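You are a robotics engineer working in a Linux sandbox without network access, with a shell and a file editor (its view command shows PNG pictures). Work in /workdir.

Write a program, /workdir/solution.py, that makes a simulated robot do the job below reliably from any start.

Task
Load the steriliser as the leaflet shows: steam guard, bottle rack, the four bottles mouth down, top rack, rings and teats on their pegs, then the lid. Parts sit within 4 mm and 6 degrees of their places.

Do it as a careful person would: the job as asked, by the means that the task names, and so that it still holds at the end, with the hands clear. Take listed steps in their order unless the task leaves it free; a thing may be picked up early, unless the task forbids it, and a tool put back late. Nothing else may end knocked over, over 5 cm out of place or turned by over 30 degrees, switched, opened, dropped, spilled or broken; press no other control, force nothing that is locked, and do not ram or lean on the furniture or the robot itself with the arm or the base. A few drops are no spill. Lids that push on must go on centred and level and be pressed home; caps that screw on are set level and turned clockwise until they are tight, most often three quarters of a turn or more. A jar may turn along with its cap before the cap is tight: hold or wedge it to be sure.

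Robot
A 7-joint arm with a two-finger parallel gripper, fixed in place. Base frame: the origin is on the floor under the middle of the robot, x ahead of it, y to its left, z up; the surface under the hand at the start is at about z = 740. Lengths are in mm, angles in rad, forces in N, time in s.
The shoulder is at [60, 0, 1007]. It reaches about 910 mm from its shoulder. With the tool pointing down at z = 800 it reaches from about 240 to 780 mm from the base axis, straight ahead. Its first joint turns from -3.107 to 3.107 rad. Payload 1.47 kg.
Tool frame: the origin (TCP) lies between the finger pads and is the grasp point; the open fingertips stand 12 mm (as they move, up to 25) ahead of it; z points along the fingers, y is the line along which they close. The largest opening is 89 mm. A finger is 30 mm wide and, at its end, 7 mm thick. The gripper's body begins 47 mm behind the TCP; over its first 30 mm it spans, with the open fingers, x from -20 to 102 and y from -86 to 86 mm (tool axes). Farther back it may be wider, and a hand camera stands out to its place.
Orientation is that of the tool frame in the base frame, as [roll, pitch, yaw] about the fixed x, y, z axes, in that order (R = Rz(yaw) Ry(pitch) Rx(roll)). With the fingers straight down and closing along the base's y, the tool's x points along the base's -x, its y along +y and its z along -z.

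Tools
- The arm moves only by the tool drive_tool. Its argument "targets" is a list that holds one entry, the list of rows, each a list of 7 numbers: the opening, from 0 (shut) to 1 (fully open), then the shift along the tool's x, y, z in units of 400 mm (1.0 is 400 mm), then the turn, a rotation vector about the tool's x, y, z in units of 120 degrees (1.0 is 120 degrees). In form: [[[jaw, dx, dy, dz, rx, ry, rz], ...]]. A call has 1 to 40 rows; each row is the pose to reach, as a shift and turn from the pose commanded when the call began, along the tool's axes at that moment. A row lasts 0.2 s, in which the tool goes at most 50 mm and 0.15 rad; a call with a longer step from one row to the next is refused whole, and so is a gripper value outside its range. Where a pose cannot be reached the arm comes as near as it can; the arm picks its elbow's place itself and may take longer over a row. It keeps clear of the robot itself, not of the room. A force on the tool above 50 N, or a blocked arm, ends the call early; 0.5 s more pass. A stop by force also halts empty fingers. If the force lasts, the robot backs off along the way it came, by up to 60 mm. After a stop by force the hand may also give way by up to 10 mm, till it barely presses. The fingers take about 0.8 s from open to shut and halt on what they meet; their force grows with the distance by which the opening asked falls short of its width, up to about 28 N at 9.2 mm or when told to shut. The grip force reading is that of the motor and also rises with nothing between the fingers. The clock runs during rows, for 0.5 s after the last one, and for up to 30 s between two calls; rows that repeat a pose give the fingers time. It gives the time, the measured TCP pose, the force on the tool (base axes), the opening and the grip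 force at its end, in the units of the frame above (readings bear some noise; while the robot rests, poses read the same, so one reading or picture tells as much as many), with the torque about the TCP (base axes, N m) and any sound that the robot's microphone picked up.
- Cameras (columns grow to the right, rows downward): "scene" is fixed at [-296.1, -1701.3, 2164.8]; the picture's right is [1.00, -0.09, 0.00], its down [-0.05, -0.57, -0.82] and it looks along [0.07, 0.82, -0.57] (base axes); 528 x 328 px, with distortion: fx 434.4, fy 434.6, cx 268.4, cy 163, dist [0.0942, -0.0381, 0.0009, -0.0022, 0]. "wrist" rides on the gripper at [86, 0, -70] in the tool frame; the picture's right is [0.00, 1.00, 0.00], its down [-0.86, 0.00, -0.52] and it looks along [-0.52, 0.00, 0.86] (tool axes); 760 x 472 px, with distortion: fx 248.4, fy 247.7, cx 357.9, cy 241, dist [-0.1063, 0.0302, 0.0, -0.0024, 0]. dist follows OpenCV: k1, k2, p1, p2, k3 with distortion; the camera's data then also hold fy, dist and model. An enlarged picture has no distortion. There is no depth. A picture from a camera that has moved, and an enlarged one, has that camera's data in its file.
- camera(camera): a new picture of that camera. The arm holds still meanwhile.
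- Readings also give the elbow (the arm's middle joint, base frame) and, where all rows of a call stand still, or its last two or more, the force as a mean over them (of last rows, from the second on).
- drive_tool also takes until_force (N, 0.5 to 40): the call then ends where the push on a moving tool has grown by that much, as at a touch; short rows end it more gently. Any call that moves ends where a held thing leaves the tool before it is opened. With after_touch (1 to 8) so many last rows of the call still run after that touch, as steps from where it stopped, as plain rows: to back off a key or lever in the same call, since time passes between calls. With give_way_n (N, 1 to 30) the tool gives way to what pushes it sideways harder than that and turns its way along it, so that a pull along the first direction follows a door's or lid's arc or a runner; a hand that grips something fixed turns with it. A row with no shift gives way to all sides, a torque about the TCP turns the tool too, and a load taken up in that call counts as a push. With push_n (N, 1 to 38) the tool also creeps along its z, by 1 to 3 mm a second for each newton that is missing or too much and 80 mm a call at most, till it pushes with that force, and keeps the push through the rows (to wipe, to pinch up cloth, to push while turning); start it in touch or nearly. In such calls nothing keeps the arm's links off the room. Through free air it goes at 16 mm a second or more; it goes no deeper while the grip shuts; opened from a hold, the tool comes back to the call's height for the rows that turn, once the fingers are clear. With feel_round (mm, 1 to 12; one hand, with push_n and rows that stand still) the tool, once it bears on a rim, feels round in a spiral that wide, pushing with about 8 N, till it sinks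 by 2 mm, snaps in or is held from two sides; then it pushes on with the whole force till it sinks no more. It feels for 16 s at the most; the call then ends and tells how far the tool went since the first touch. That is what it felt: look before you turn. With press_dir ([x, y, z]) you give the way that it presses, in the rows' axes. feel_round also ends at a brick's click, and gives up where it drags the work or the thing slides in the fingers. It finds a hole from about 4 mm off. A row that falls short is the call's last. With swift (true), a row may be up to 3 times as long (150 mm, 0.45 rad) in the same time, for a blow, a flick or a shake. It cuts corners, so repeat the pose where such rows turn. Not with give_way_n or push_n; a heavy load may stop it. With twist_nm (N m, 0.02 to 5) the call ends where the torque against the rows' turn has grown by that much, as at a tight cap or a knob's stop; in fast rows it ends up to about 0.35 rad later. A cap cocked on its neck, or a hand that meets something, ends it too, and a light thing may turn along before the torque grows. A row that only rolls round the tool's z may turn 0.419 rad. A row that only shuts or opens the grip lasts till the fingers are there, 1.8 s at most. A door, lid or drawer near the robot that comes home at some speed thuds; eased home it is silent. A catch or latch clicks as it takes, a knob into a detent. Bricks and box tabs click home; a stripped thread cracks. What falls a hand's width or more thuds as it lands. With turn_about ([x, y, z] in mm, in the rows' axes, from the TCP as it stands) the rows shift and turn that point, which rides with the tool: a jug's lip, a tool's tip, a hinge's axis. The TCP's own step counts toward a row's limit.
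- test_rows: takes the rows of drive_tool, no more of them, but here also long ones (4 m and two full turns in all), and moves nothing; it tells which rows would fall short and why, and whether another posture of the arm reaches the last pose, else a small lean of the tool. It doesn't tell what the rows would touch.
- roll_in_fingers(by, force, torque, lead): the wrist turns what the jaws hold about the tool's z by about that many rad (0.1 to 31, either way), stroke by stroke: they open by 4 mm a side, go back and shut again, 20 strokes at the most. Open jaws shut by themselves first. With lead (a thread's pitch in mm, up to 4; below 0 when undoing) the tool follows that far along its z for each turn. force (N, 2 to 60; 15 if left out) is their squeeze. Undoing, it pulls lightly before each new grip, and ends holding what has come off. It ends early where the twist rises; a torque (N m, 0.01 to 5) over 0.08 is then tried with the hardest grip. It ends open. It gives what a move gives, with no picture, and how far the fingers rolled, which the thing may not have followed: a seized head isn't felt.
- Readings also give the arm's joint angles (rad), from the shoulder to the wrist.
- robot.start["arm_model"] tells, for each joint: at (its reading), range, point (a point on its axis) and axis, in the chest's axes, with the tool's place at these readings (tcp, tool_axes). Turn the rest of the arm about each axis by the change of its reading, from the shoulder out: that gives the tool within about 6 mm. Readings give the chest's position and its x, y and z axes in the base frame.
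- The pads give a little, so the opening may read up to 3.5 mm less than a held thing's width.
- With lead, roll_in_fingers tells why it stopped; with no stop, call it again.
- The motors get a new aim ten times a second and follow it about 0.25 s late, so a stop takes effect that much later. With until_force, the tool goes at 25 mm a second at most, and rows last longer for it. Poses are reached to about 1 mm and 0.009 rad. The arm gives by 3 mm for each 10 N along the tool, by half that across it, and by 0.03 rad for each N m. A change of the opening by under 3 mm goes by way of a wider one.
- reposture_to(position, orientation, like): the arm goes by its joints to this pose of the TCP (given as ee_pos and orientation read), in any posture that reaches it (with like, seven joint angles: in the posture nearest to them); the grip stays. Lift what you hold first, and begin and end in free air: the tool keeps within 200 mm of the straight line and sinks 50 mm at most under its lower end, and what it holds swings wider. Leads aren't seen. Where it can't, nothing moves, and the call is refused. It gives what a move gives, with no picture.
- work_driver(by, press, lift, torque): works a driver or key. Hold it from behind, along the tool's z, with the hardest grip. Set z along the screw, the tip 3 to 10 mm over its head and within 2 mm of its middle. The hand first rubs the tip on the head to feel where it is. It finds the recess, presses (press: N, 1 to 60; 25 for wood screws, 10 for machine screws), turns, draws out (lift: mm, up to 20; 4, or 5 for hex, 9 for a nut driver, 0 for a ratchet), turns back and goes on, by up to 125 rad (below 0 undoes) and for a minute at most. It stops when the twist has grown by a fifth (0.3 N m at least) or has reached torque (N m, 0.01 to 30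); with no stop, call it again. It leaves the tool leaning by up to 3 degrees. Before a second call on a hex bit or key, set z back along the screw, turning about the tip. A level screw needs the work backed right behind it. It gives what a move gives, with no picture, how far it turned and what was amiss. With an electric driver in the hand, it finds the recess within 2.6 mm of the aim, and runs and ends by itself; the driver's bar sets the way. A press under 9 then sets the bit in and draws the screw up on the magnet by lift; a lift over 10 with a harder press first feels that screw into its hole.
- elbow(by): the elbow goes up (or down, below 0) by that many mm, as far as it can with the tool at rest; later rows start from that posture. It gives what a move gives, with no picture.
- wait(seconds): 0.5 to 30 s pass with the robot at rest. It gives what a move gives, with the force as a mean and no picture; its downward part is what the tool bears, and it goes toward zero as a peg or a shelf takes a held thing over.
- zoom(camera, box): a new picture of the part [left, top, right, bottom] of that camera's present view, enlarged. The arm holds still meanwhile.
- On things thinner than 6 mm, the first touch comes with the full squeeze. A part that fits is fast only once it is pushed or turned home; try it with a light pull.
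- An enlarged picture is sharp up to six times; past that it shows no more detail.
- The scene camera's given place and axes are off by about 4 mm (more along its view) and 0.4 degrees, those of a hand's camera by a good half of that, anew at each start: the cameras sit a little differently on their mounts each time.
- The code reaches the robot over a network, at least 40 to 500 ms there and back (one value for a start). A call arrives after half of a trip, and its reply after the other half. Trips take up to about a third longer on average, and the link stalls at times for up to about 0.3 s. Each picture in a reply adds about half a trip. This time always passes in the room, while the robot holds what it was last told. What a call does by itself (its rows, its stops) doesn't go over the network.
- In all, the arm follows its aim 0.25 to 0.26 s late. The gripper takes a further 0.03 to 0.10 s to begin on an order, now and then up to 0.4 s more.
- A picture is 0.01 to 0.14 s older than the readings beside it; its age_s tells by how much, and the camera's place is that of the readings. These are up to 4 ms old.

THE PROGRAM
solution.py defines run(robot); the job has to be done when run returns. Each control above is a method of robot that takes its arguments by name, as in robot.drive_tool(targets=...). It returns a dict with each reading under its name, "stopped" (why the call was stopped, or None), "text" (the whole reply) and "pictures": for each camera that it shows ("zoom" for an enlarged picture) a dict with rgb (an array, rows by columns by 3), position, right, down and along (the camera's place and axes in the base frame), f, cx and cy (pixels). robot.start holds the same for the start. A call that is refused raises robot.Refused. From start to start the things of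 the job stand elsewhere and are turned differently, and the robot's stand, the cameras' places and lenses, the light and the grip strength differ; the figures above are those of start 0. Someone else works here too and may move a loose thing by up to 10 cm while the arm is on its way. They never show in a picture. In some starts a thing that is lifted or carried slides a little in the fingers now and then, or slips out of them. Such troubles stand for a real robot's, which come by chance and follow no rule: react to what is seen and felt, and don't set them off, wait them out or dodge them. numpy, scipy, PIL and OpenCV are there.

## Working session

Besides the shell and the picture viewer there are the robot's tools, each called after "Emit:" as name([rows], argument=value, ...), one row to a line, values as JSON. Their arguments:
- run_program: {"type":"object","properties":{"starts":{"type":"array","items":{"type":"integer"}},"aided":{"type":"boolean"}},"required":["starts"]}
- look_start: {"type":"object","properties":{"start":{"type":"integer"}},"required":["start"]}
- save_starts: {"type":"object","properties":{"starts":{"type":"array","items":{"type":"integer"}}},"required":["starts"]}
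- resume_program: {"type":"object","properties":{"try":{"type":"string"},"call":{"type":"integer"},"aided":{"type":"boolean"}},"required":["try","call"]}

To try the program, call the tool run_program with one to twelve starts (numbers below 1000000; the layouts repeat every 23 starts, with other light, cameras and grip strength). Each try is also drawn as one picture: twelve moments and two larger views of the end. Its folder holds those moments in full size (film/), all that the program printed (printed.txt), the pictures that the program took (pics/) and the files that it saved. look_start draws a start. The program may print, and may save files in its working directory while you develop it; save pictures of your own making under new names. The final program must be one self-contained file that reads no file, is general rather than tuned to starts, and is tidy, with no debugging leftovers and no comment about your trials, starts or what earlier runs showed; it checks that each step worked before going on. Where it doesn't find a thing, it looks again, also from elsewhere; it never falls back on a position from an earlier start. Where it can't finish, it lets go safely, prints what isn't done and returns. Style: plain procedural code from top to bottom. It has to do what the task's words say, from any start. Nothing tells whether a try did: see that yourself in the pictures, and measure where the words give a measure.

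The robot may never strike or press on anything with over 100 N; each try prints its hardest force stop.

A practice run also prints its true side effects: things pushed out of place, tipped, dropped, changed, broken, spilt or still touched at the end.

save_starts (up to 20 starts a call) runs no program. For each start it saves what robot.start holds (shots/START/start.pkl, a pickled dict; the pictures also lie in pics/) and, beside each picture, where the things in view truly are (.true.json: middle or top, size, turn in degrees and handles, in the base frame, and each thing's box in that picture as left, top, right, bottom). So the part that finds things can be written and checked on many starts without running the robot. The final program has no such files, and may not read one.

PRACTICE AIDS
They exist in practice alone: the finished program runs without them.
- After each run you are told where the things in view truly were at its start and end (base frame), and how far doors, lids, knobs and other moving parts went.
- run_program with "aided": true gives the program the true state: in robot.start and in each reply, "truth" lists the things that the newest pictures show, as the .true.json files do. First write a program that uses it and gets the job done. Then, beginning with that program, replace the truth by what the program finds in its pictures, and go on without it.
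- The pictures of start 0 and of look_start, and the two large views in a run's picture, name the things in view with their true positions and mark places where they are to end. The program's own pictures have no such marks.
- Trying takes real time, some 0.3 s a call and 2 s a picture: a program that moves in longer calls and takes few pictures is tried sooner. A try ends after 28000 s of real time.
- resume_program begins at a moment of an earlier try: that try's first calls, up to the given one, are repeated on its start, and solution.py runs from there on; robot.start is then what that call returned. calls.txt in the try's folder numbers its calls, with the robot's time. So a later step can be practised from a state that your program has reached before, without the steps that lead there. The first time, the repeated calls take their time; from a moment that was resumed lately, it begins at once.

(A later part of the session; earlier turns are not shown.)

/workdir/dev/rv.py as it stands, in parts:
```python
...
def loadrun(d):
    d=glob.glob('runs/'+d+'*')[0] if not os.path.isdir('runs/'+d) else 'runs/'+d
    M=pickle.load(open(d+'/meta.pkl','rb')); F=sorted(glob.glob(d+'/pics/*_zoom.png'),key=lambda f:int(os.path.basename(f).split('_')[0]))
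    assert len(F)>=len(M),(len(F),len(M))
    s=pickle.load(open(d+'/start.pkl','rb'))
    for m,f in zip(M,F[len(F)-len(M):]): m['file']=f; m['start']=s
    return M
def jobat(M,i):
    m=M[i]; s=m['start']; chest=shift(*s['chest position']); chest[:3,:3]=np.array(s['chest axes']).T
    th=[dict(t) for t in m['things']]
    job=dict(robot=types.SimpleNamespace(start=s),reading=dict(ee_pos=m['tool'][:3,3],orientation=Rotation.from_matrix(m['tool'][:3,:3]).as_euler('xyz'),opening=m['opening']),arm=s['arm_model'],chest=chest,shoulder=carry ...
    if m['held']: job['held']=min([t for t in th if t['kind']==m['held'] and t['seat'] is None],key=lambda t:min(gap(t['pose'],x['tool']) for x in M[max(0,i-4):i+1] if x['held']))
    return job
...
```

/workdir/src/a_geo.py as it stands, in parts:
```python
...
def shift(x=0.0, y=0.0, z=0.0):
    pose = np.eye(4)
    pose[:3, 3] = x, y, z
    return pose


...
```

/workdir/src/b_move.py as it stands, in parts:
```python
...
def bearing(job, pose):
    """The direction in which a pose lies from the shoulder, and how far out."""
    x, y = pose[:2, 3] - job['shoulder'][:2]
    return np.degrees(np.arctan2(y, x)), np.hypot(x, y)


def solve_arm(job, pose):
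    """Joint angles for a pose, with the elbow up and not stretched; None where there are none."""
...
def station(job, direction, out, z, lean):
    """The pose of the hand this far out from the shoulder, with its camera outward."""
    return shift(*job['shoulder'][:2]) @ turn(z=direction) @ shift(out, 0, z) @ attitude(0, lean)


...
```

View /workdir/view/a.png

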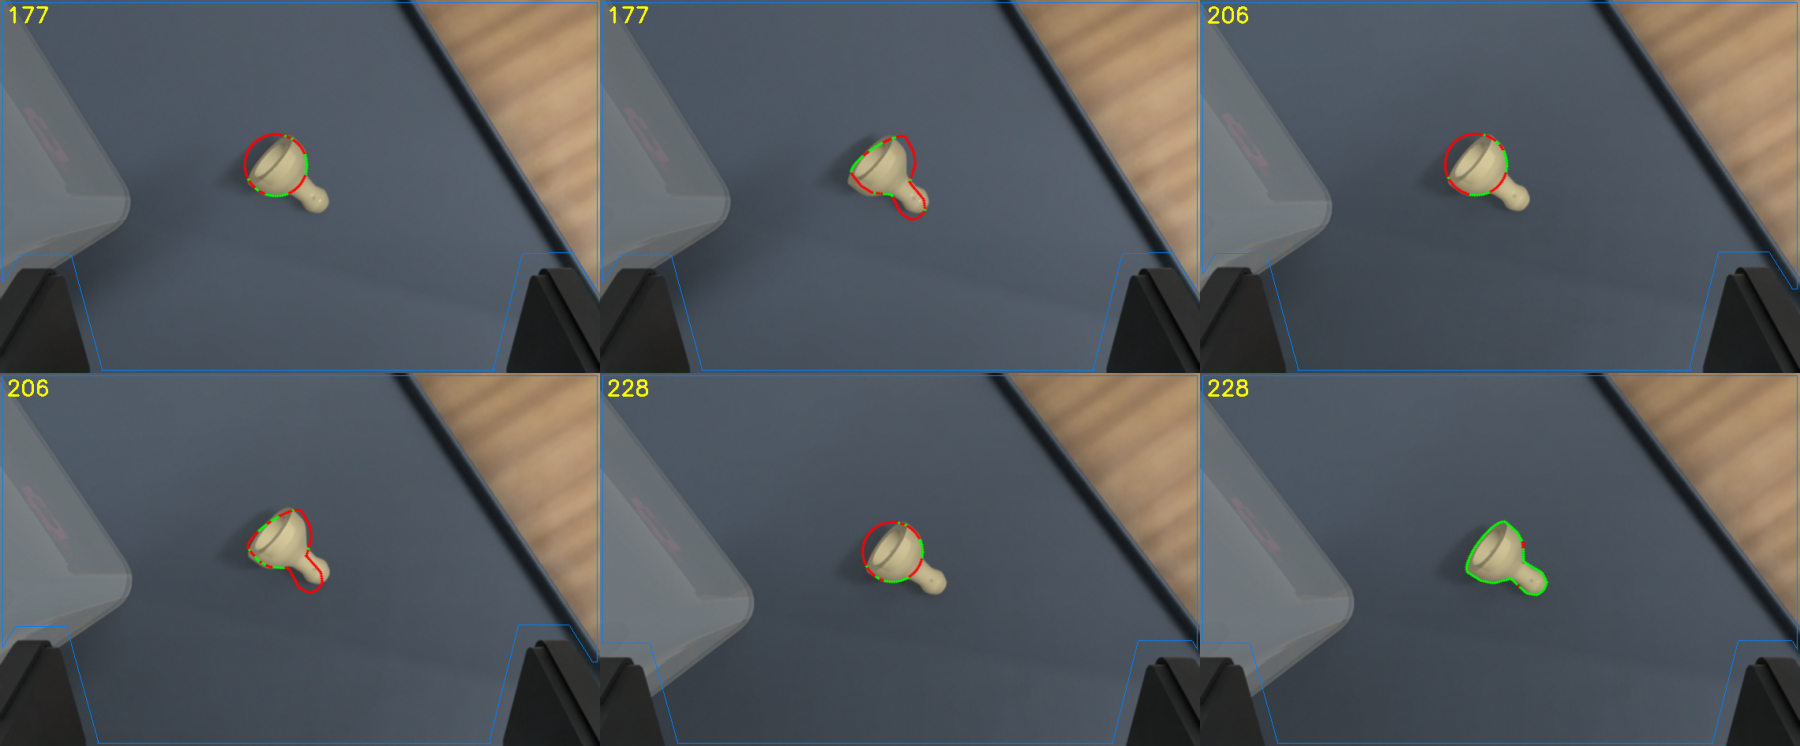

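```bash
cd /workdir; export OMP_NUM_THREADS=1; cat > dev/j4.py <<'E'
from rv import *
R=[]
for d in sys.argv[1:]:
    M=loadrun(d); job=jobat(M,0)
    for i,m in enumerate(M):
        if m['joints'] is None or m['joints'][3]<2.15: continue
        a=solve_arm(job,m['tool']); 
        R.append((m['joints'][3],a[3] if a is not None else -1,bearing(job,m['tool']@shift(z=-280))[1],m['tool'][2,3],np.degrees(np.arcsin(m['tool'][2,0])),m['joints'][2],m['joints'][4],d,i,m['tag']))
R.sort(key=lambda r:-r[1])
for r in [r for r in R if r[3]<1000][:14]: print('J4 %.2f ik %.2f wrist %.0f z %.0f lean %.0f J3 %.2f J5 %.2f'%r[:7],r[7:])
print(np.array(job['arm']['range']))
for out,z,l in ((475,861,69),(475,830,69),(520,830,69),(560,830,69),(600,830,69),(600,770,65),(342,780,50),(420,780,50),(330,1150,33),(280,770,0),(280,770,20)):
    a=solve_arm(job,station(job,30,out,z,l)); print(out,z,l,None if a is None else a.round(2))
E
python dev/j4.py $(cd runs; ls -d 015_* 016_* 029_*)
```

```text
J4 3.05 ik 3.06 wrist 222 z 812 lean 20 J3 -0.19 J5 -0.35 ('016_start36', 92, 'look_at')
J4 3.05 ik 3.06 wrist 223 z 814 lean 20 J3 -0.17 J5 -0.35 ('016_start36', 94, 'measure_held')
J4 3.07 ik 3.06 wrist 182 z 789 lean 40 J3 -2.09 J5 0.04 ('016_start61', 93, 'look_at')
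J4 3.05 ik 3.06 wrist 182 z 950 lean 45 J3 0.02 J5 0.04 ('015_start44', 13, 'calibrate')
J4 3.04 ik 3.05 wrist 224 z 789 lean 20 J3 -0.00 J5 -0.39 ('016_start36', 93, 'look_at')
J4 3.05 ik 3.05 wrist 219 z 884 lean 60 J3 0.10 J5 -1.14 ('029_start46', 36, 'look_at')
J4 3.05 ik 3.04 wrist 220 z 876 lean 60 J3 0.12 J5 -1.17 ('029_start46', 38, 'measure_held')
J4 3.04 ik 3.04 wrist 170 z 980 lean 45 J3 0.03 J5 0.04 ('016_start65', 13, 'calibrate')
J4 3.04 ik 3.04 wrist 217 z 850 lean 60 J3 0.12 J5 -1.25 ('029_start46', 37, 'look_at')
J4 3.04 ik 3.04 wrist 239 z 788 lean 10 J3 0.03 J5 0.04 ('016_start61', 107, 'look_at')
J4 3.03 ik 3.03 wrist 238 z 812 lean 10 J3 0.01 J5 0.05 ('016_start61', 106, 'look_at')
J4 3.02 ik 3.02 wrist 239 z 813 lean 10 J3 0.03 J5 0.04 ('016_start61', 108, 'measure_held')
J4 3.03 ik 3.02 wrist 222 z 922 lean 60 J3 0.09 J5 -1.07 ('029_start46', 35, 'look_at')
J4 3.01 ik 3.02 wrist 182 z 924 lean 60 J3 0.39 J5 -1.64 ('029_start47', 42, 'look_at')
[[-3.05  3.05]
 [-2.02  2.06]
 [-3.05  3.05]
 [-0.05  3.16]
 [-3.05  3.05]
 [-1.66  3.11]
 [-3.05  3.05]]
475 861 69 [ 0.52  0.55  0.    2.76  0.   -1.37 -0.  ]
475 830 69 [ 0.52  0.69  0.    2.7   0.   -1.46 -0.  ]
520 830 69 [ 0.52  0.7   0.    2.57  0.   -1.33 -0.  ]
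560 830 69 [ 0.52  0.72  0.    2.44  0.   -1.23 -0.  ]
600 830 69 [ 0.52  0.76  0.    2.31  0.   -1.13 -0.  ]
600 770 65 [ 0.52  0.9   0.    2.23  0.   -1.12 -0.  ]
342 780 50 [ 0.52  0.63  0.    3.06  0.   -1.42 -0.  ]
420 780 50 [ 0.52  0.54  0.    2.86  0.   -1.14 -0.  ]
330 1150 33 [ 0.52 -0.94  0.    2.47  0.    1.04 -0.  ]
280 770 0 [ 0.52 -0.17  0.    2.92 -0.    0.38 -0.  ]
280 770 20 None
```

```bash
cd /workdir; ls; ls src dev runs | head -120; wc -l src/*.py; cat build.sh
```

```text
build.sh
dev
pics
runs
shots
solution.py
solution_021.py
src
src_bak_019
src_bak_021
start0
view
dev:
acc.py
at.py
bias.py
brief.sh
cal0.py
col.py
data.py
dim2.py
dims.py
ed.py
events.py
he0.npy
j4.py
kin.py
lib0.py
lib1.py
lid1.py
lid2.py
ly1.py
ly2.py
ly3.py
mont.py
moves.py
np1.py
ortho.py
ov.py
p2.py
plan2.py
plantest.py
qual.py
regress.py
rv.py
sheet.py
slides.py
t1.py
t2.py
t3.py
t4.py
t5.py
t6.py
t7.py
t8.py
t9.py
tsurvey.py
vis.py
yaw.py

runs:
003_start0
004_start0
005_start0
006_start0
007_start0
007_start1
007_start10
007_start11
007_start2
007_start3
007_start4
007_start5
007_start6
007_start7
007_start8
007_start9
008_start0
008_start1
008_start2
008_start4
009_start13
010_start3
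010_start5
010_start6
010_start7
011_start10
011_start11
011_start12
011_start13
011_start8
011_start9
012_start11
013_start10
013_start14
013_start15
013_start16
013_start17
013_start18
014_start19
014_start20
014_start21
014_start22
014_start33
014_start39
015_start26
015_start27
015_start28
015_start29
015_start30
015_start31
015_start32
015_start34
015_start44
015_start46
015_start47
015_start48
016_start35
016_start36
016_start52
016_start53
016_start56
016_start60
016_start61
016_start62
016_start63
016_start64
016_start65
016_start66
017_start65
018_start65
019_start58
  221 src/a_geo.py
  363 src/b_move.py
  213 src/c_see.py
   79 src/d_find.py
  214 src/e_survey.py
  336 src/f_work.py
  100 src/t_aided.py
   59 src/t_dev.py
   16 src/t_drop.py
   10 src/t_drop_all.py
   25 src/t_survey.py
   30 src/t_tip.py
 1666 total
#!/bin/bash
# build.sh [dev]
cd /workdir; cat src/[a-h]_*.py > solution.py
[ "$1" = dev ] && cat src/t_dev.py >> solution.py
python -c "import ast;ast.parse(open('solution.py').read())"; wc -l solution.py
```

```bash
cd /workdir; cat src/a_geo.py src/b_move.py
```

```text
"""Load the bottle steriliser: guard, bottle rack, bottles, top rack, rings, teats, lid.

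Lengths are in mm and angles in degrees. A pose is a 4 x 4 matrix in the base frame. The frame
of a part lies in the middle of its foot, with z up as the part is loaded. `job` is the dict that
holds the robot, its last reading, the camera's calibration and what is known of each thing.
"""
import cv2
import numpy as np
from numpy.linalg import inv, norm
from scipy.spatial.transform import Rotation

# ---------------------------------------------------------------- poses and shapes


def shift(x=0.0, y=0.0, z=0.0):
    pose = np.eye(4)
    pose[:3, 3] = x, y, z
    return pose


def turn(x=0.0, y=0.0, z=0.0):
    """The pose that turns by a rotation vector."""
    pose = np.eye(4)
    pose[:3, :3] = cv2.Rodrigues(np.radians([x, y, z]))[0]
    return pose


def turn_of(pose):
    return Rotation.from_matrix(pose[:3, :3]).as_rotvec(degrees=True)


def carry(pose, points):
    return np.asarray(points) @ pose[:3, :3].T + pose[:3, 3]


def yaw_of(pose):
    return np.degrees(np.arctan2(pose[1, 0], pose[0, 0]))


def tilt_of(pose):
    return np.degrees(np.arccos(np.clip(pose[2, 2], -1, 1)))


def wrap(angle, period=360.0):
    return (angle + period / 2) % period - period / 2


def distance(a, b):
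    return norm(a[:3, 3] - b[:3, 3])


def gap(a, b):
    """The level distance between two poses."""
    return norm(a[:2, 3] - b[:2, 3])


def circle(radius, z, x=0.0, y=0.0):
    angles = np.linspace(0, 2 * np.pi, 48, endpoint=False)
    return np.c_[x + radius * np.cos(angles), y + radius * np.sin(angles), np.full(48, z)]


def oblong(half_x, half_y, corner, z):
    arc = circle(corner, z, half_x - corner, half_y - corner)[:13:2]
    return np.vstack([arc, arc[::-1] * [-1, 1, 1], arc * [-1, -1, 1], arc[::-1] * [1, -1, 1]])


def lathe(*profile, x=0.0, y=0.0):
    """A round body, given as pairs of radius and height."""
    return np.vstack([circle(radius, z, x, y) for radius, z in profile])


def block(half, corner, *heights):
    """A square with rounded corners, at each of these heights."""
    return np.vstack([oblong(half, half, corner, z) for z in heights])


def fourfold(piece):
    return [carry(turn(z=angle), piece) for angle in (0, 90, 180, 270)]


def corners(low, high):
    return np.stack(np.meshgrid(*zip(low, high)), -1).reshape(-1, 3).astype(float)


def resting(pose, pieces):
    """The pose, raised until these pieces just rest on the level of its origin."""
    return shift(z=-carry(pose, np.vstack(pieces))[:, 2].min()) @ pose


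def tray(half_x, half_y):
    floor = corners((-half_x, -half_y, 0), (half_x, half_y, 4))
    rims = [corners((half_x - 5, -half_y, 0), (half_x, half_y, 12)),
            corners((-half_x, half_y - 5, 0), (half_x, half_y, 12))]
    return [floor, *rims, *(rim * [-1, -1, 1] for rim in rims)]


# Each kind of thing as a list of convex pieces.
DRAINING_PEGS = (-118.5, -39.5, 39.5, 118.5)
SHAPE = {
    'base': [block(90, 18, 0, 50.5)],
    'guard': [lathe((29.9, 0.9), (30.3, 4.3)), lathe((7, 4.3), (7, 19))],
    'rack': [block(74.9, 16, 0, 4.4), lathe((10.4, 5), (10.4, 122)), block(6, 0.1, 122, 143.5),
             *fourfold(lathe((13.5, 5), (4.6, 64), x=42, y=42))],
    'bottle': [lathe((17.5, 0), (19, 5), (19, 12), (17.5, 17)),
               lathe((17.5, 17), (25.5, 34), (24, 65)),
               lathe((24, 65), (25.3, 100), (24.7, 109.5), (23, 112))],
    'top rack': [block(74.9, 16, 0, 3.8), block(11, 0.1, 4, 34),
                 *fourfold(lathe((11.5, 4), (11.5, 23), (6, 31), x=47, y=47)),
                 *fourfold(lathe((8, 4), (8, 7.5), (5, 11), x=55))],
    'ring': [lathe((24.3, 0.4), (24, 12.6)), lathe((20.8, 12.6), (20.8, 18.7), (18.6, 21))],
    'teat': [lathe((14.9, 0), (14.5, 7), (12.4, 12), (5.7, 18.5)),
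             lathe((5, 18.5), (6.3, 30.4), (4.4, 34.7), (2, 36))],
    'lid': [np.vstack([block(86.3, 15, 0, 171), block(84, 15, 177)]),
            lathe((20, 177), (20, 180), (13, 200)), lathe((15.9, 204.7), (14, 208.5))],
    'rack tray': [np.vstack([oblong(174.6, 184.6, 13, z) for z in (0, 10)])],
    'draining tray': [np.vstack([oblong(160, 130, 14, z) for z in (0, 10)]),
                      *(lathe((14, 4), (3.5, 64), x=x, y=80) for x in DRAINING_PEGS)],
    'leaflet': [np.array([[x, y, z] for x in (-211, 211) for y, z in ((0, 0), (146, 265))])],
}

# Parts that may end on their side if they fall, and their tilt as they lie there. LYING gives the
# part's frame in that of the lying part, which has z up and x toward the part's top.
TIPPED = {'bottle': 90, 'ring': 90, 'teat': 110}
LYING = {'lying ' + kind: resting(turn(y=tilt) @ shift(z=-SHAPE[kind][-1][-1, 2] / 2), SHAPE[kind])
         for kind, tilt in TIPPED.items()}
SHAPE.update({'lying ' + kind: [carry(LYING['lying ' + kind], piece) for piece in SHAPE[kind]]
              for kind in TIPPED})

HEIGHT = {kind: np.vstack(pieces)[:, 2].max() for kind, pieces in SHAPE.items()}
TRAYS = ('rack tray', 'draining tray')
SQUARE = ('base', 'rack', 'top rack', 'lid')

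# The same for keeping clear of things: with the base's ribs, hollow trays and the leaflet's prop.
BULK = {
    **SHAPE,
    'base': [*SHAPE['base'], *fourfold(corners((76, -55, 50), (82, 55, 59)))],
    'rack tray': tray(174.6, 184.6),
    'draining tray': tray(160, 130) + [circle(radius, z, x, 80) for x in DRAINING_PEGS
                                       for radius, z in ((14, 20), (11, 35), (8.5, 50), (6, 64))],
    'leaflet': [corners((-211, 0.55 * z - 12, 0), (211, 230, z)) for z in range(20, 290, 20)],
}

# Where each kind goes: the thing that bears it, its seats in that thing's frame, and how far
# above its seat it first meets something.
SEATS = {
    'guard': ('base', [shift(z=28)], 22),
    'rack': ('base', [shift(z=50)], 9),
    'bottle': ('rack', [turn(z=a) @ shift(42, 42, 5) for a in (0, 90, 180, 270)], 60),
    'top rack': ('rack', [shift(z=122)], 24),
    'ring': ('top rack', [turn(z=a) @ shift(47, 47, 4) for a in (0, 180, 90, 270)], 27),
    'teat': ('top rack', [turn(z=a) @ shift(55, 0, 4) for a in (0, 180, 90, 270)], 7),
    'lid': ('base', [shift(z=50)], 162),
}

# The ways to grip each kind, the surest first: its width there, the lowest height of the pads,
# the opening with which the fingers come, how far the hand may lean, and what the grip costs.
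# A grip that costs LAST_RESORT is too shallow for more than lifting a part out of a tight spot.
LAST_RESORT = 100
GRIPS = {
    'guard': [(14, 6.5, 44, 20, 0)],
    'rack': [(12, 123.5, 44, 40, 0)],
    'bottle': [(50, 86, 80, 40, 0), (50, 86, 63, 40, 4)],
    'top rack': [(22, 9, 52, 40, 0)],
    'ring': [(48.4, 1.5, 72, 40, 0), (48.4, 1.5, 60, 40, 4), (41.8, 14, 60, 10, LAST_RESORT)],
    'teat': [(12.4, 19, 44, 40, 0), (12.4, 19, 26, 40, 4)],
    'lid': [(32, 187, 66, 40, 0)],
}

# The grips on a lying part: their places along its axis, its width there, how far the pads reach
# past the axis, and the turn after which the part comes to stand when it is let go.
RIGHTING = {
    'bottle': ((86, 72, 100, 58), 50, 15, 90),
    'ring': ((6.5,), 48.4, 8, 65),
    'teat': ((3.5,), 29.6, 4, 85),
}

TABLE = 740.0
TRAY_FLOOR = TABLE + 4
WIDEST = 88.8
FINGERS_DOWN = turn(x=180)
CAMERA = np.array([[0, -0.856, -0.517, 86], [1, 0, 0, 0], [0, -0.517, 0.856, -70.5], [0, 0, 0, 1]])


def postures(kind):
    return (kind, 'lying ' + kind) if kind in TIPPED else (kind,)


def lead(opening):
    """How far the fingertips stand ahead of the TCP."""
    return np.sqrt(55 ** 2 - (opening / 2 - 9) ** 2) - 30


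def attitude(heading, lean):
    """The hand with its camera toward `heading` and its fingers leaning that way from plumb."""
    return turn(z=heading) @ turn(y=-lean) @ FINGERS_DOWN


def aimed(point, heading, lean, back):
    """The pose of the hand from which its camera looks straight at a point from `back` away."""
    return shift(*point) @ attitude(heading, lean) @ shift(*-CAMERA[:3, 3] - back * CAMERA[:3, 2])


def box_points(low, high, spacing):
    """Points on the faces of a box."""
    axes = [np.linspace(a, b, int(abs(b - a) / spacing) + 2) for a, b in zip(low, high)]
    grid = np.stack(np.meshgrid(*axes), -1).reshape(-1, 3)
    return grid[((grid == low) | (grid == high)).any(1)]


def hand_points(opening):
    """Points on the skin of the fingers and, with some room to spare, of the gripper's body."""
    inner, tip = opening / 2, lead(opening)
    finger = np.vstack([box_points((-14.5, inner, tip - 10), (14.5, inner + 7, tip), 5),
                        box_points((-14.5, inner, tip - 34), (14.5, inner + 12, tip - 10), 6),
                        box_points((-17, inner, -47), (17, inner + 34, tip - 34), 8)])
    return np.vstack([finger, finger * [1, -1, 1],
                      box_points((-24, -inner - 44, -77), (24, inner + 44, -43), 9),
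                      box_points((24, -55, -110), (106, 55, -41), 9),
                      box_points((-42, -70, -190), (42, 70, -74), 12)])


# ---------------------------------------------------------------- the arm


def arm_chain(job, angles):
    """The tool's pose, and a point on each joint's axis with that axis, at these joint angles."""
    model, pose, points, axes = job['arm'], job['chest'], [], []
    for point, axis, change in zip(model['point'], model['axis'], angles - np.array(model['at'])):
        points.append(carry(pose, point))
        axes.append(pose[:3, :3] @ axis)
        step = turn(*np.degrees(change) * np.array(axis))
        step[:3, 3] = point - step[:3, :3] @ point
        pose = pose @ step
    tool = shift(*model['tcp'])
    tool[:3, :3] = np.array(model['tool_axes']).T
    return pose @ tool, np.array(points), np.array(axes)


def bearing(job, pose):
    """The direction in which a pose lies from the shoulder, and how far out."""
    x, y = pose[:2, 3] - job['shoulder'][:2]
    return np.degrees(np.arctan2(y, x)), np.hypot(x, y)


def solve_arm(job, pose):
    """Joint angles for a pose, with the elbow up and not stretched; None where there are none."""
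    direction = bearing(job, pose)[0]
    angles = np.radians([direction, 23, 0, 80, 0, 70, wrap(direction - yaw_of(pose))])
    low, high = np.array(job['arm']['range']).T + [[0.1], [-0.1]]
    low[3], free = 0.72, [0, 1, 3, 4, 5, 6]
    for _ in range(25):
        tool, points, axes = arm_chain(job, angles)
        miss = np.r_[pose[:3, 3] - tool[:3, 3], 300 * np.radians(turn_of(pose @ inv(tool)))]
        if np.abs(miss).max() < 1:
            return angles
        slope = np.vstack([np.cross(axes, tool[:3, 3] - points).T, 300 * axes.T])[:, free]
        step = np.linalg.solve(slope.T @ slope + 100 * np.eye(6), slope.T @ miss)
        angles[free] += step * min(1, 0.4 / np.abs(step).max())
        angles = np.clip(angles, low, high)
    return None


def in_reach(job, pose):
    return solve_arm(job, pose) is not None


def tool_pose(job):
    pose = shift(*job['reading']['ee_pos'])
    pose[:3, :3] = Rotation.from_euler('xyz', job['reading']['orientation']).as_matrix()
    return pose


def blend(a, b, share):
    pose = a @ turn(*share * turn_of(inv(a) @ b))
    pose[:3, 3] = a[:3, 3] + share * (b[:3, 3] - a[:3, 3])
    return pose


def follow(job, poses, step=40.0, **options):
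    """Drive through the poses by `step` mm a row; gives why it stopped early, or None."""
    poses = [tool_pose(job), *poses]
    lengths = [max(distance(a, b) / step, norm(turn_of(inv(a) @ b)) / 7, 1e-6)
               for a, b in zip(poses, poses[1:])]
    marks = np.r_[0, np.cumsum(lengths)]
    shares = np.interp(np.linspace(0, marks[-1], int(marks[-1]) + 2)[1:], marks, range(len(poses)))
    stops = []
    for share in shares:
        index = min(int(share), len(poses) - 2)
        stops.append(blend(poses[index], poses[index + 1], share - index))
    for first in range(0, len(stops), 40):
        back, leg = inv(tool_pose(job)), stops[first:first + 40]
        rows = [[job['jaw'] / WIDEST, *(back @ stop)[:3, 3] / 400, *turn_of(back @ stop) / 120]
                for stop in leg]
        job['reading'] = job['robot'].drive_tool(targets=[np.array(rows).tolist()], **options)
        if job['reading']['stopped']:
            return job['reading']['stopped']
        if distance(tool_pose(job), leg[-1]) > 3:
            rest(job)
        if distance(tool_pose(job), leg[-1]) > 8:
            return 'fell short'
    return None


def set_jaw(job, opening):
    job['jaw'] = float(np.clip(opening, 0, WIDEST))
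    job['reading'] = job['robot'].drive_tool(targets=[[[job['jaw'] / WIDEST] + [0.0] * 6]])


def rest(job):
    job['reading'] = job['robot'].wait(seconds=0.5)


def settle(job, goal, point=(0, 0, 0), within=0.5):
    """Work the joints' play out until this point of the tool is over its place at `goal`."""
    for _ in range(5):
        miss = carry(goal, point) - carry(tool_pose(job), point)
        if norm(miss * [1, 1, 0.5]) < within:
            return
        if follow(job, [shift(*miss) @ tool_pose(job)]):
            return


# ---------------------------------------------------------------- room to move

CELL = 2.0
CORNER = np.array([-200.0, -800.0])
CELLS = (900, 650)


def one(job, kind):
    """The first known thing of a kind, or None."""
    return next((thing for thing in job['things'] if thing['kind'] == kind), None)


def cells_of(points):
    """The map's column and row under each point."""
    cells = np.round((np.asarray(points)[..., :2] - CORNER) / CELL).astype(np.int32)
    return np.clip(cells, 0, [CELLS[1] - 1, CELLS[0] - 1])


def disc(radius):
    span = np.arange(-int(radius / CELL), int(radius / CELL) + 1) * CELL
    return (np.hypot(span, span[:, None]) <= radius).astype(np.uint8)


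def relief(job, leave_out=()):
    """The height of the counter and of all that stands on it, as a map."""
    heights = np.full(CELLS, TABLE, np.float32)
    standing = [thing for thing in job['things']
                if not any(thing is other for other in (job['held'], *leave_out))]
    pieces = [carry(thing['pose'], piece) for thing in standing for piece in BULK[thing['kind']]]
    for piece in sorted(pieces, key=lambda piece: piece[:, 2].max()):
        cv2.fillConvexPoly(heights, cv2.convexHull(cells_of(piece)), piece[:, 2].max())
    return heights


def sunk(heights, points):
    """How deep the deepest point lies under the map; below zero where all are above it."""
    cells = cells_of(points)
    return (heights[cells[:, 1], cells[:, 0]] - points[:, 2]).max()


def arm_is_free(job, heights, pose):
    """Whether the pose is in reach with the forearm and wrist well above the map."""
    angles = solve_arm(job, pose)
    if angles is None:
        return False
    joints = arm_chain(job, angles)[1]
    spine = np.vstack([np.linspace(joints[3], joints[5], 14),
                       np.linspace(joints[5], carry(pose, (0, 0, -260)), 4),
                       np.linspace(carry(pose, (0, 0, -260)), carry(pose, (0, 0, -180)), 4)])
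    skin = np.vstack([circle(60, -25)[::4], circle(35, -60)[::6], [[0, 0, -65]]])
    return sunk(heights, (spine[:, None] + skin).reshape(-1, 3)) < 0


def load_points(kind):
    """Points on a part that stand for it while it is carried."""
    points = np.vstack(SHAPE[kind])
    foot = box_points(points.min(0), points.max(0) * [1, 1, 0], 12)
    if kind not in SQUARE:
        foot = foot[np.hypot(foot[:, 0], foot[:, 1]) < points[:, 0].max()]
    return np.vstack([points[::2], foot])


def arch(job, heights, points, start, goal, inward):
    """Poses that take these points of the tool up, round the shoulder over the map, and down."""
    ends = []
    for pose in (start, goal):
        direction, out = bearing(job, pose)
        angles = Rotation.from_matrix((turn(z=-direction) @ pose @ FINGERS_DOWN)[:3, :3])
        ends.append([direction, out, pose[2, 3], *angles.as_euler('ZYX', degrees=True)])
    count = int(max((gap(start, goal) + 2 * inward) / 15, abs(ends[1][3] - ends[0][3]) / 6)) + 2
    poses = []
    for index, (direction, out, z, *angles) in enumerate(np.linspace(*ends, count)):
        pose = shift(out - inward * np.sin(np.pi * index / (count - 1)), 0, z)
        pose[:3, :3] = Rotation.from_euler('ZYX', angles, degrees=True).as_matrix()
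        poses.append(shift(*job['shoulder'][:2]) @ turn(z=direction) @ pose @ FINGERS_DOWN)
    needed = [pose[2, 3] + max(0, sunk(heights, carry(pose, points)) + 22) for pose in poses]
    levels = np.minimum(np.maximum.accumulate(needed), np.maximum.accumulate(needed[::-1])[::-1])
    levels = np.max([levels, np.r_[levels[1:], 0], np.r_[0, levels[:-1]]], axis=0)
    return [shift(z=z - pose[2, 3]) @ pose for z, pose in zip(levels, poses)] + [goal]


def route(job, heights, points, start, goal):
    """The plainest arch that the arm can follow, and the number of its poses out of reach."""
    best, fewest = None, np.inf
    for inward in (0, 70, 140):
        poses = arch(job, heights, points, start, goal, inward)
        too_far = sum(not in_reach(job, pose) for pose in poses[::2])
        if too_far < fewest:
            best, fewest = poses, too_far
        if fewest == 0:
            break
    return best, fewest


def moving_points(job):
    """Points on the hand and on what it holds."""
    if not job['held']:
        return hand_points(job['jaw'])
    load = carry(job['grip'], load_points(job['held']['kind']))
    return np.vstack([hand_points(job['way']['width']), load])


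def station(job, direction, out, z, lean):
    """The pose of the hand this far out from the shoulder, with its camera outward."""
    return shift(*job['shoulder'][:2]) @ turn(z=direction) @ shift(out, 0, z) @ attitude(0, lean)


def straighten_arm(job):
    """High over the counter, go back to the posture that `solve_arm` reckons with."""
    pose = tool_pose(job)
    follow(job, [shift(z=max(0, 1130 - pose[2, 3])) @ pose])
    pose = station(job, bearing(job, pose)[0], 400, 1150, 25)
    job['reading'] = job['robot'].reposture_to(
        position=pose[:3, 3].tolist(), like=solve_arm(job, pose).tolist(),
        orientation=Rotation.from_matrix(pose[:3, :3]).as_euler('xyz').tolist())


def keep_posture(job):
    if abs(job['reading']['joint angles'][2]) > 0.5:
        straighten_arm(job)


def raised(job, pose):
    """A pose, lifted as far as the hand and its load need to stay clear of everything."""
    depth = sunk(cv2.dilate(relief(job), disc(20)), carry(pose, moving_points(job)))
    return shift(z=max(0, depth + 22)) @ pose


def rise_to_open(job, pose):
    """How far the hand has to rise from a pose until its fingers have room to open fully."""
    return max(0, sunk(cv2.dilate(relief(job), disc(10)), carry(pose, hand_points(WIDEST))))


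def withdraw(job, height=0.0):
    """Lift the empty hand by at least this height, to where it can open in its next move."""
    height = max(height, rise_to_open(job, tool_pose(job)))
    if height > 0:
        follow(job, [shift(z=height) @ tool_pose(job)], 10)
    job['jaw'] = WIDEST


def free_places(job, thing, near):
    """Open places for a part on the trays, by their distance from a pose."""
    floor = (abs(relief(job, [thing]) - TRAY_FLOOR) < 1).astype(np.uint8)
    room = CELL * cv2.distanceTransform(floor, cv2.DIST_L2, 5)[::10, ::10]
    wanted = max(55, np.ptp(np.vstack(SHAPE[thing['kind']])[:, 1]) * 0.75)
    spots = np.argwhere(room >= min(wanted, room.max()))[:, ::-1] * 10 * CELL + CORNER
    places = [shift(*spot, TRAY_FLOOR) @ turn(z=yaw_of(near)) for spot in spots]
    return sorted(places, key=lambda place: gap(place, near))


def travel(job, goal):
    """Go to a pose over whatever is in the way; gives why it stopped early, or None."""
    heights = cv2.dilate(relief(job), disc(20))
    poses = route(job, heights, moving_points(job), tool_pose(job), goal)[0]
    return follow(job, poses, 30.0 if job['held'] else 45.0)


# ---------------------------------------------------------------- choosing a grip

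MARGINS = (20, 13, 9, 6, 4, 2)


def ways_to_hold(kind):
    """The grips on an upright part, cheapest first; `hold` is the tool's pose in its frame."""
    ways = []
    for width, lowest, opening, steepest, price in GRIPS[kind]:
        for lean in (lean for lean in (0, 10, -10, 20, -17, 30, 40) if abs(lean) <= steepest):
            back = np.clip(lean / 3, -8, 8)
            height = lowest + (14.5 - abs(back)) * abs(np.sin(np.radians(lean)))
            for aside in (0, 6, -6) if lean == 0 and kind in ('bottle', 'ring', 'teat') else (0,):
                hold = shift(z=height) @ attitude(0, lean) @ shift(back + aside, 0, -lead(width))
                cost = price + (lean / (22 if lean > 0 else 10)) ** 2 + abs(aside) / 2
                ways += [{'cost': cost + (heading > 0), 'hold': turn(z=heading) @ hold,
                          'width': width, 'lowest': lowest, 'opening': opening}
                         for heading in ((0, 30, 60) if kind == 'lid' else (0,))]
    return sorted(ways, key=lambda way: way['cost'])


def best_stance(job, maps, kind, place, hold, openings, rise):
    """The cheapest tool pose that holds a part at `place`, turned in any way that looks the same.

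    The hand needs room there at these openings, and the arm has to reach `rise` higher.
    """
    points, choices = np.vstack([hand_points(opening) for opening in openings]), []
    for angle in range(0, 360, 360 if kind in LYING else 90 if kind in SQUARE else 6):
        pose = place @ turn(z=angle) @ hold
        twist, skin = abs(wrap(yaw_of(pose) - bearing(job, pose)[0])), carry(pose, points)
        room = next((margin for margin in MARGINS if sunk(maps[margin], skin) < 0), 0)
        if room and twist < 150:
            choices.append(((twist / 70) ** 2 + 30 / room, pose))
    for cost, pose in sorted(choices, key=lambda choice: choice[0])[:25]:
        if arm_is_free(job, maps[MARGINS[1]], pose) and in_reach(job, shift(z=rise) @ pose):
            return cost, pose
    return np.inf, None


def maps_round(job, thing, place):
    """The maps for holding a part at a place; the fingers follow the guard into the base's well."""
    inside = thing['kind'] == 'guard' and gap(place, one(job, 'base')['pose']) < 15
    heights = relief(job, [thing, one(job, 'base')] if inside else [thing])
    return {margin: cv2.dilate(heights, disc(margin)) for margin in MARGINS}


def seat_stance(job, maps, kind, seat, hold, width):
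    """The best stance at a seat, with room to let go and to come over what stands next to it."""
    rise = max(SEATS[kind][2], sunk(maps[MARGINS[0]], carry(seat, circle(55, 0)))) + 30
    return best_stance(job, maps, kind, seat, hold, (width, width + 10), rise)


def plan_pick(job, thing, seat):
    """A grip, with the tool's `pose`, from which the part can be carried to its seat, or None."""
    kind, best, least = thing['kind'], None, np.inf
    here, there = maps_round(job, thing, thing['pose']), maps_round(job, thing, seat)
    for way in ways_to_hold(kind):
        if way['cost'] + 60 / MARGINS[0] > least:
            break
        hold, width = way['hold'], way['width']
        openings = width, way['opening']
        taking, start = best_stance(job, here, kind, thing['pose'], hold, openings, 80)
        if start is None:
            continue
        setting, goal = seat_stance(job, there, kind, seat, hold, width)
        cost = way['cost'] + taking + setting
        if cost < least:
            points = np.vstack([hand_points(width), carry(inv(hold), load_points(kind))])
            cost += 20 * (route(job, here[MARGINS[0]], points, start, goal)[1] > 0)
        if cost < least:
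            best, least = dict(way, pose=start), cost
    return best


def ways_to_right(kind):
    """The grips on a lying part; `upright` is its pose over the place where it is let go."""
    (heights, width, depth, angle), lying = RIGHTING[kind], 'lying ' + kind
    ways = []
    for heading, lean in ((0, -20), (0, -30), (180, 50), (180, 40), (180, 60), (0, -10)):
        for height in heights:
            axis = shift(*carry(LYING[lying], (0, 0, height)))
            hold = axis @ attitude(heading, lean) @ shift(7, 0, depth - lead(width))
            tips = carry(hold, [(x, 0, lead(width) + 1) for x in (-15.5, 15.5)])
            upright = resting(turn(y=-angle) @ inv(axis), [*SHAPE[lying], tips])
            ways.append({'hold': hold, 'upright': upright, 'width': width, 'lowest': 0})
    return [dict(way, opening=width + spare) for spare in (26, 11) for way in ways]


def plan_righting(job, thing, kind):
    """A grip on a lying part, with the tool's `pose` there and its `goal` over a free place."""
    maps, places = maps_round(job, thing, thing['pose']), free_places(job, thing, thing['pose'])
    for way in ways_to_right(kind):
        hold, openings = way['hold'], (way['width'], way['opening'])
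        start = best_stance(job, maps, thing['kind'], thing['pose'], hold, openings, 80)[1]
        if start is None:
            continue
        stances = [best_stance(job, maps, kind, place, way['upright'] @ hold, openings, 180)
                   for place in places[::len(places) // 30 + 1]]
        goal = min(stances, key=lambda stance: stance[0])[1]
        if goal is not None:
            return dict(way, pose=start, goal=goal)
    return None
```

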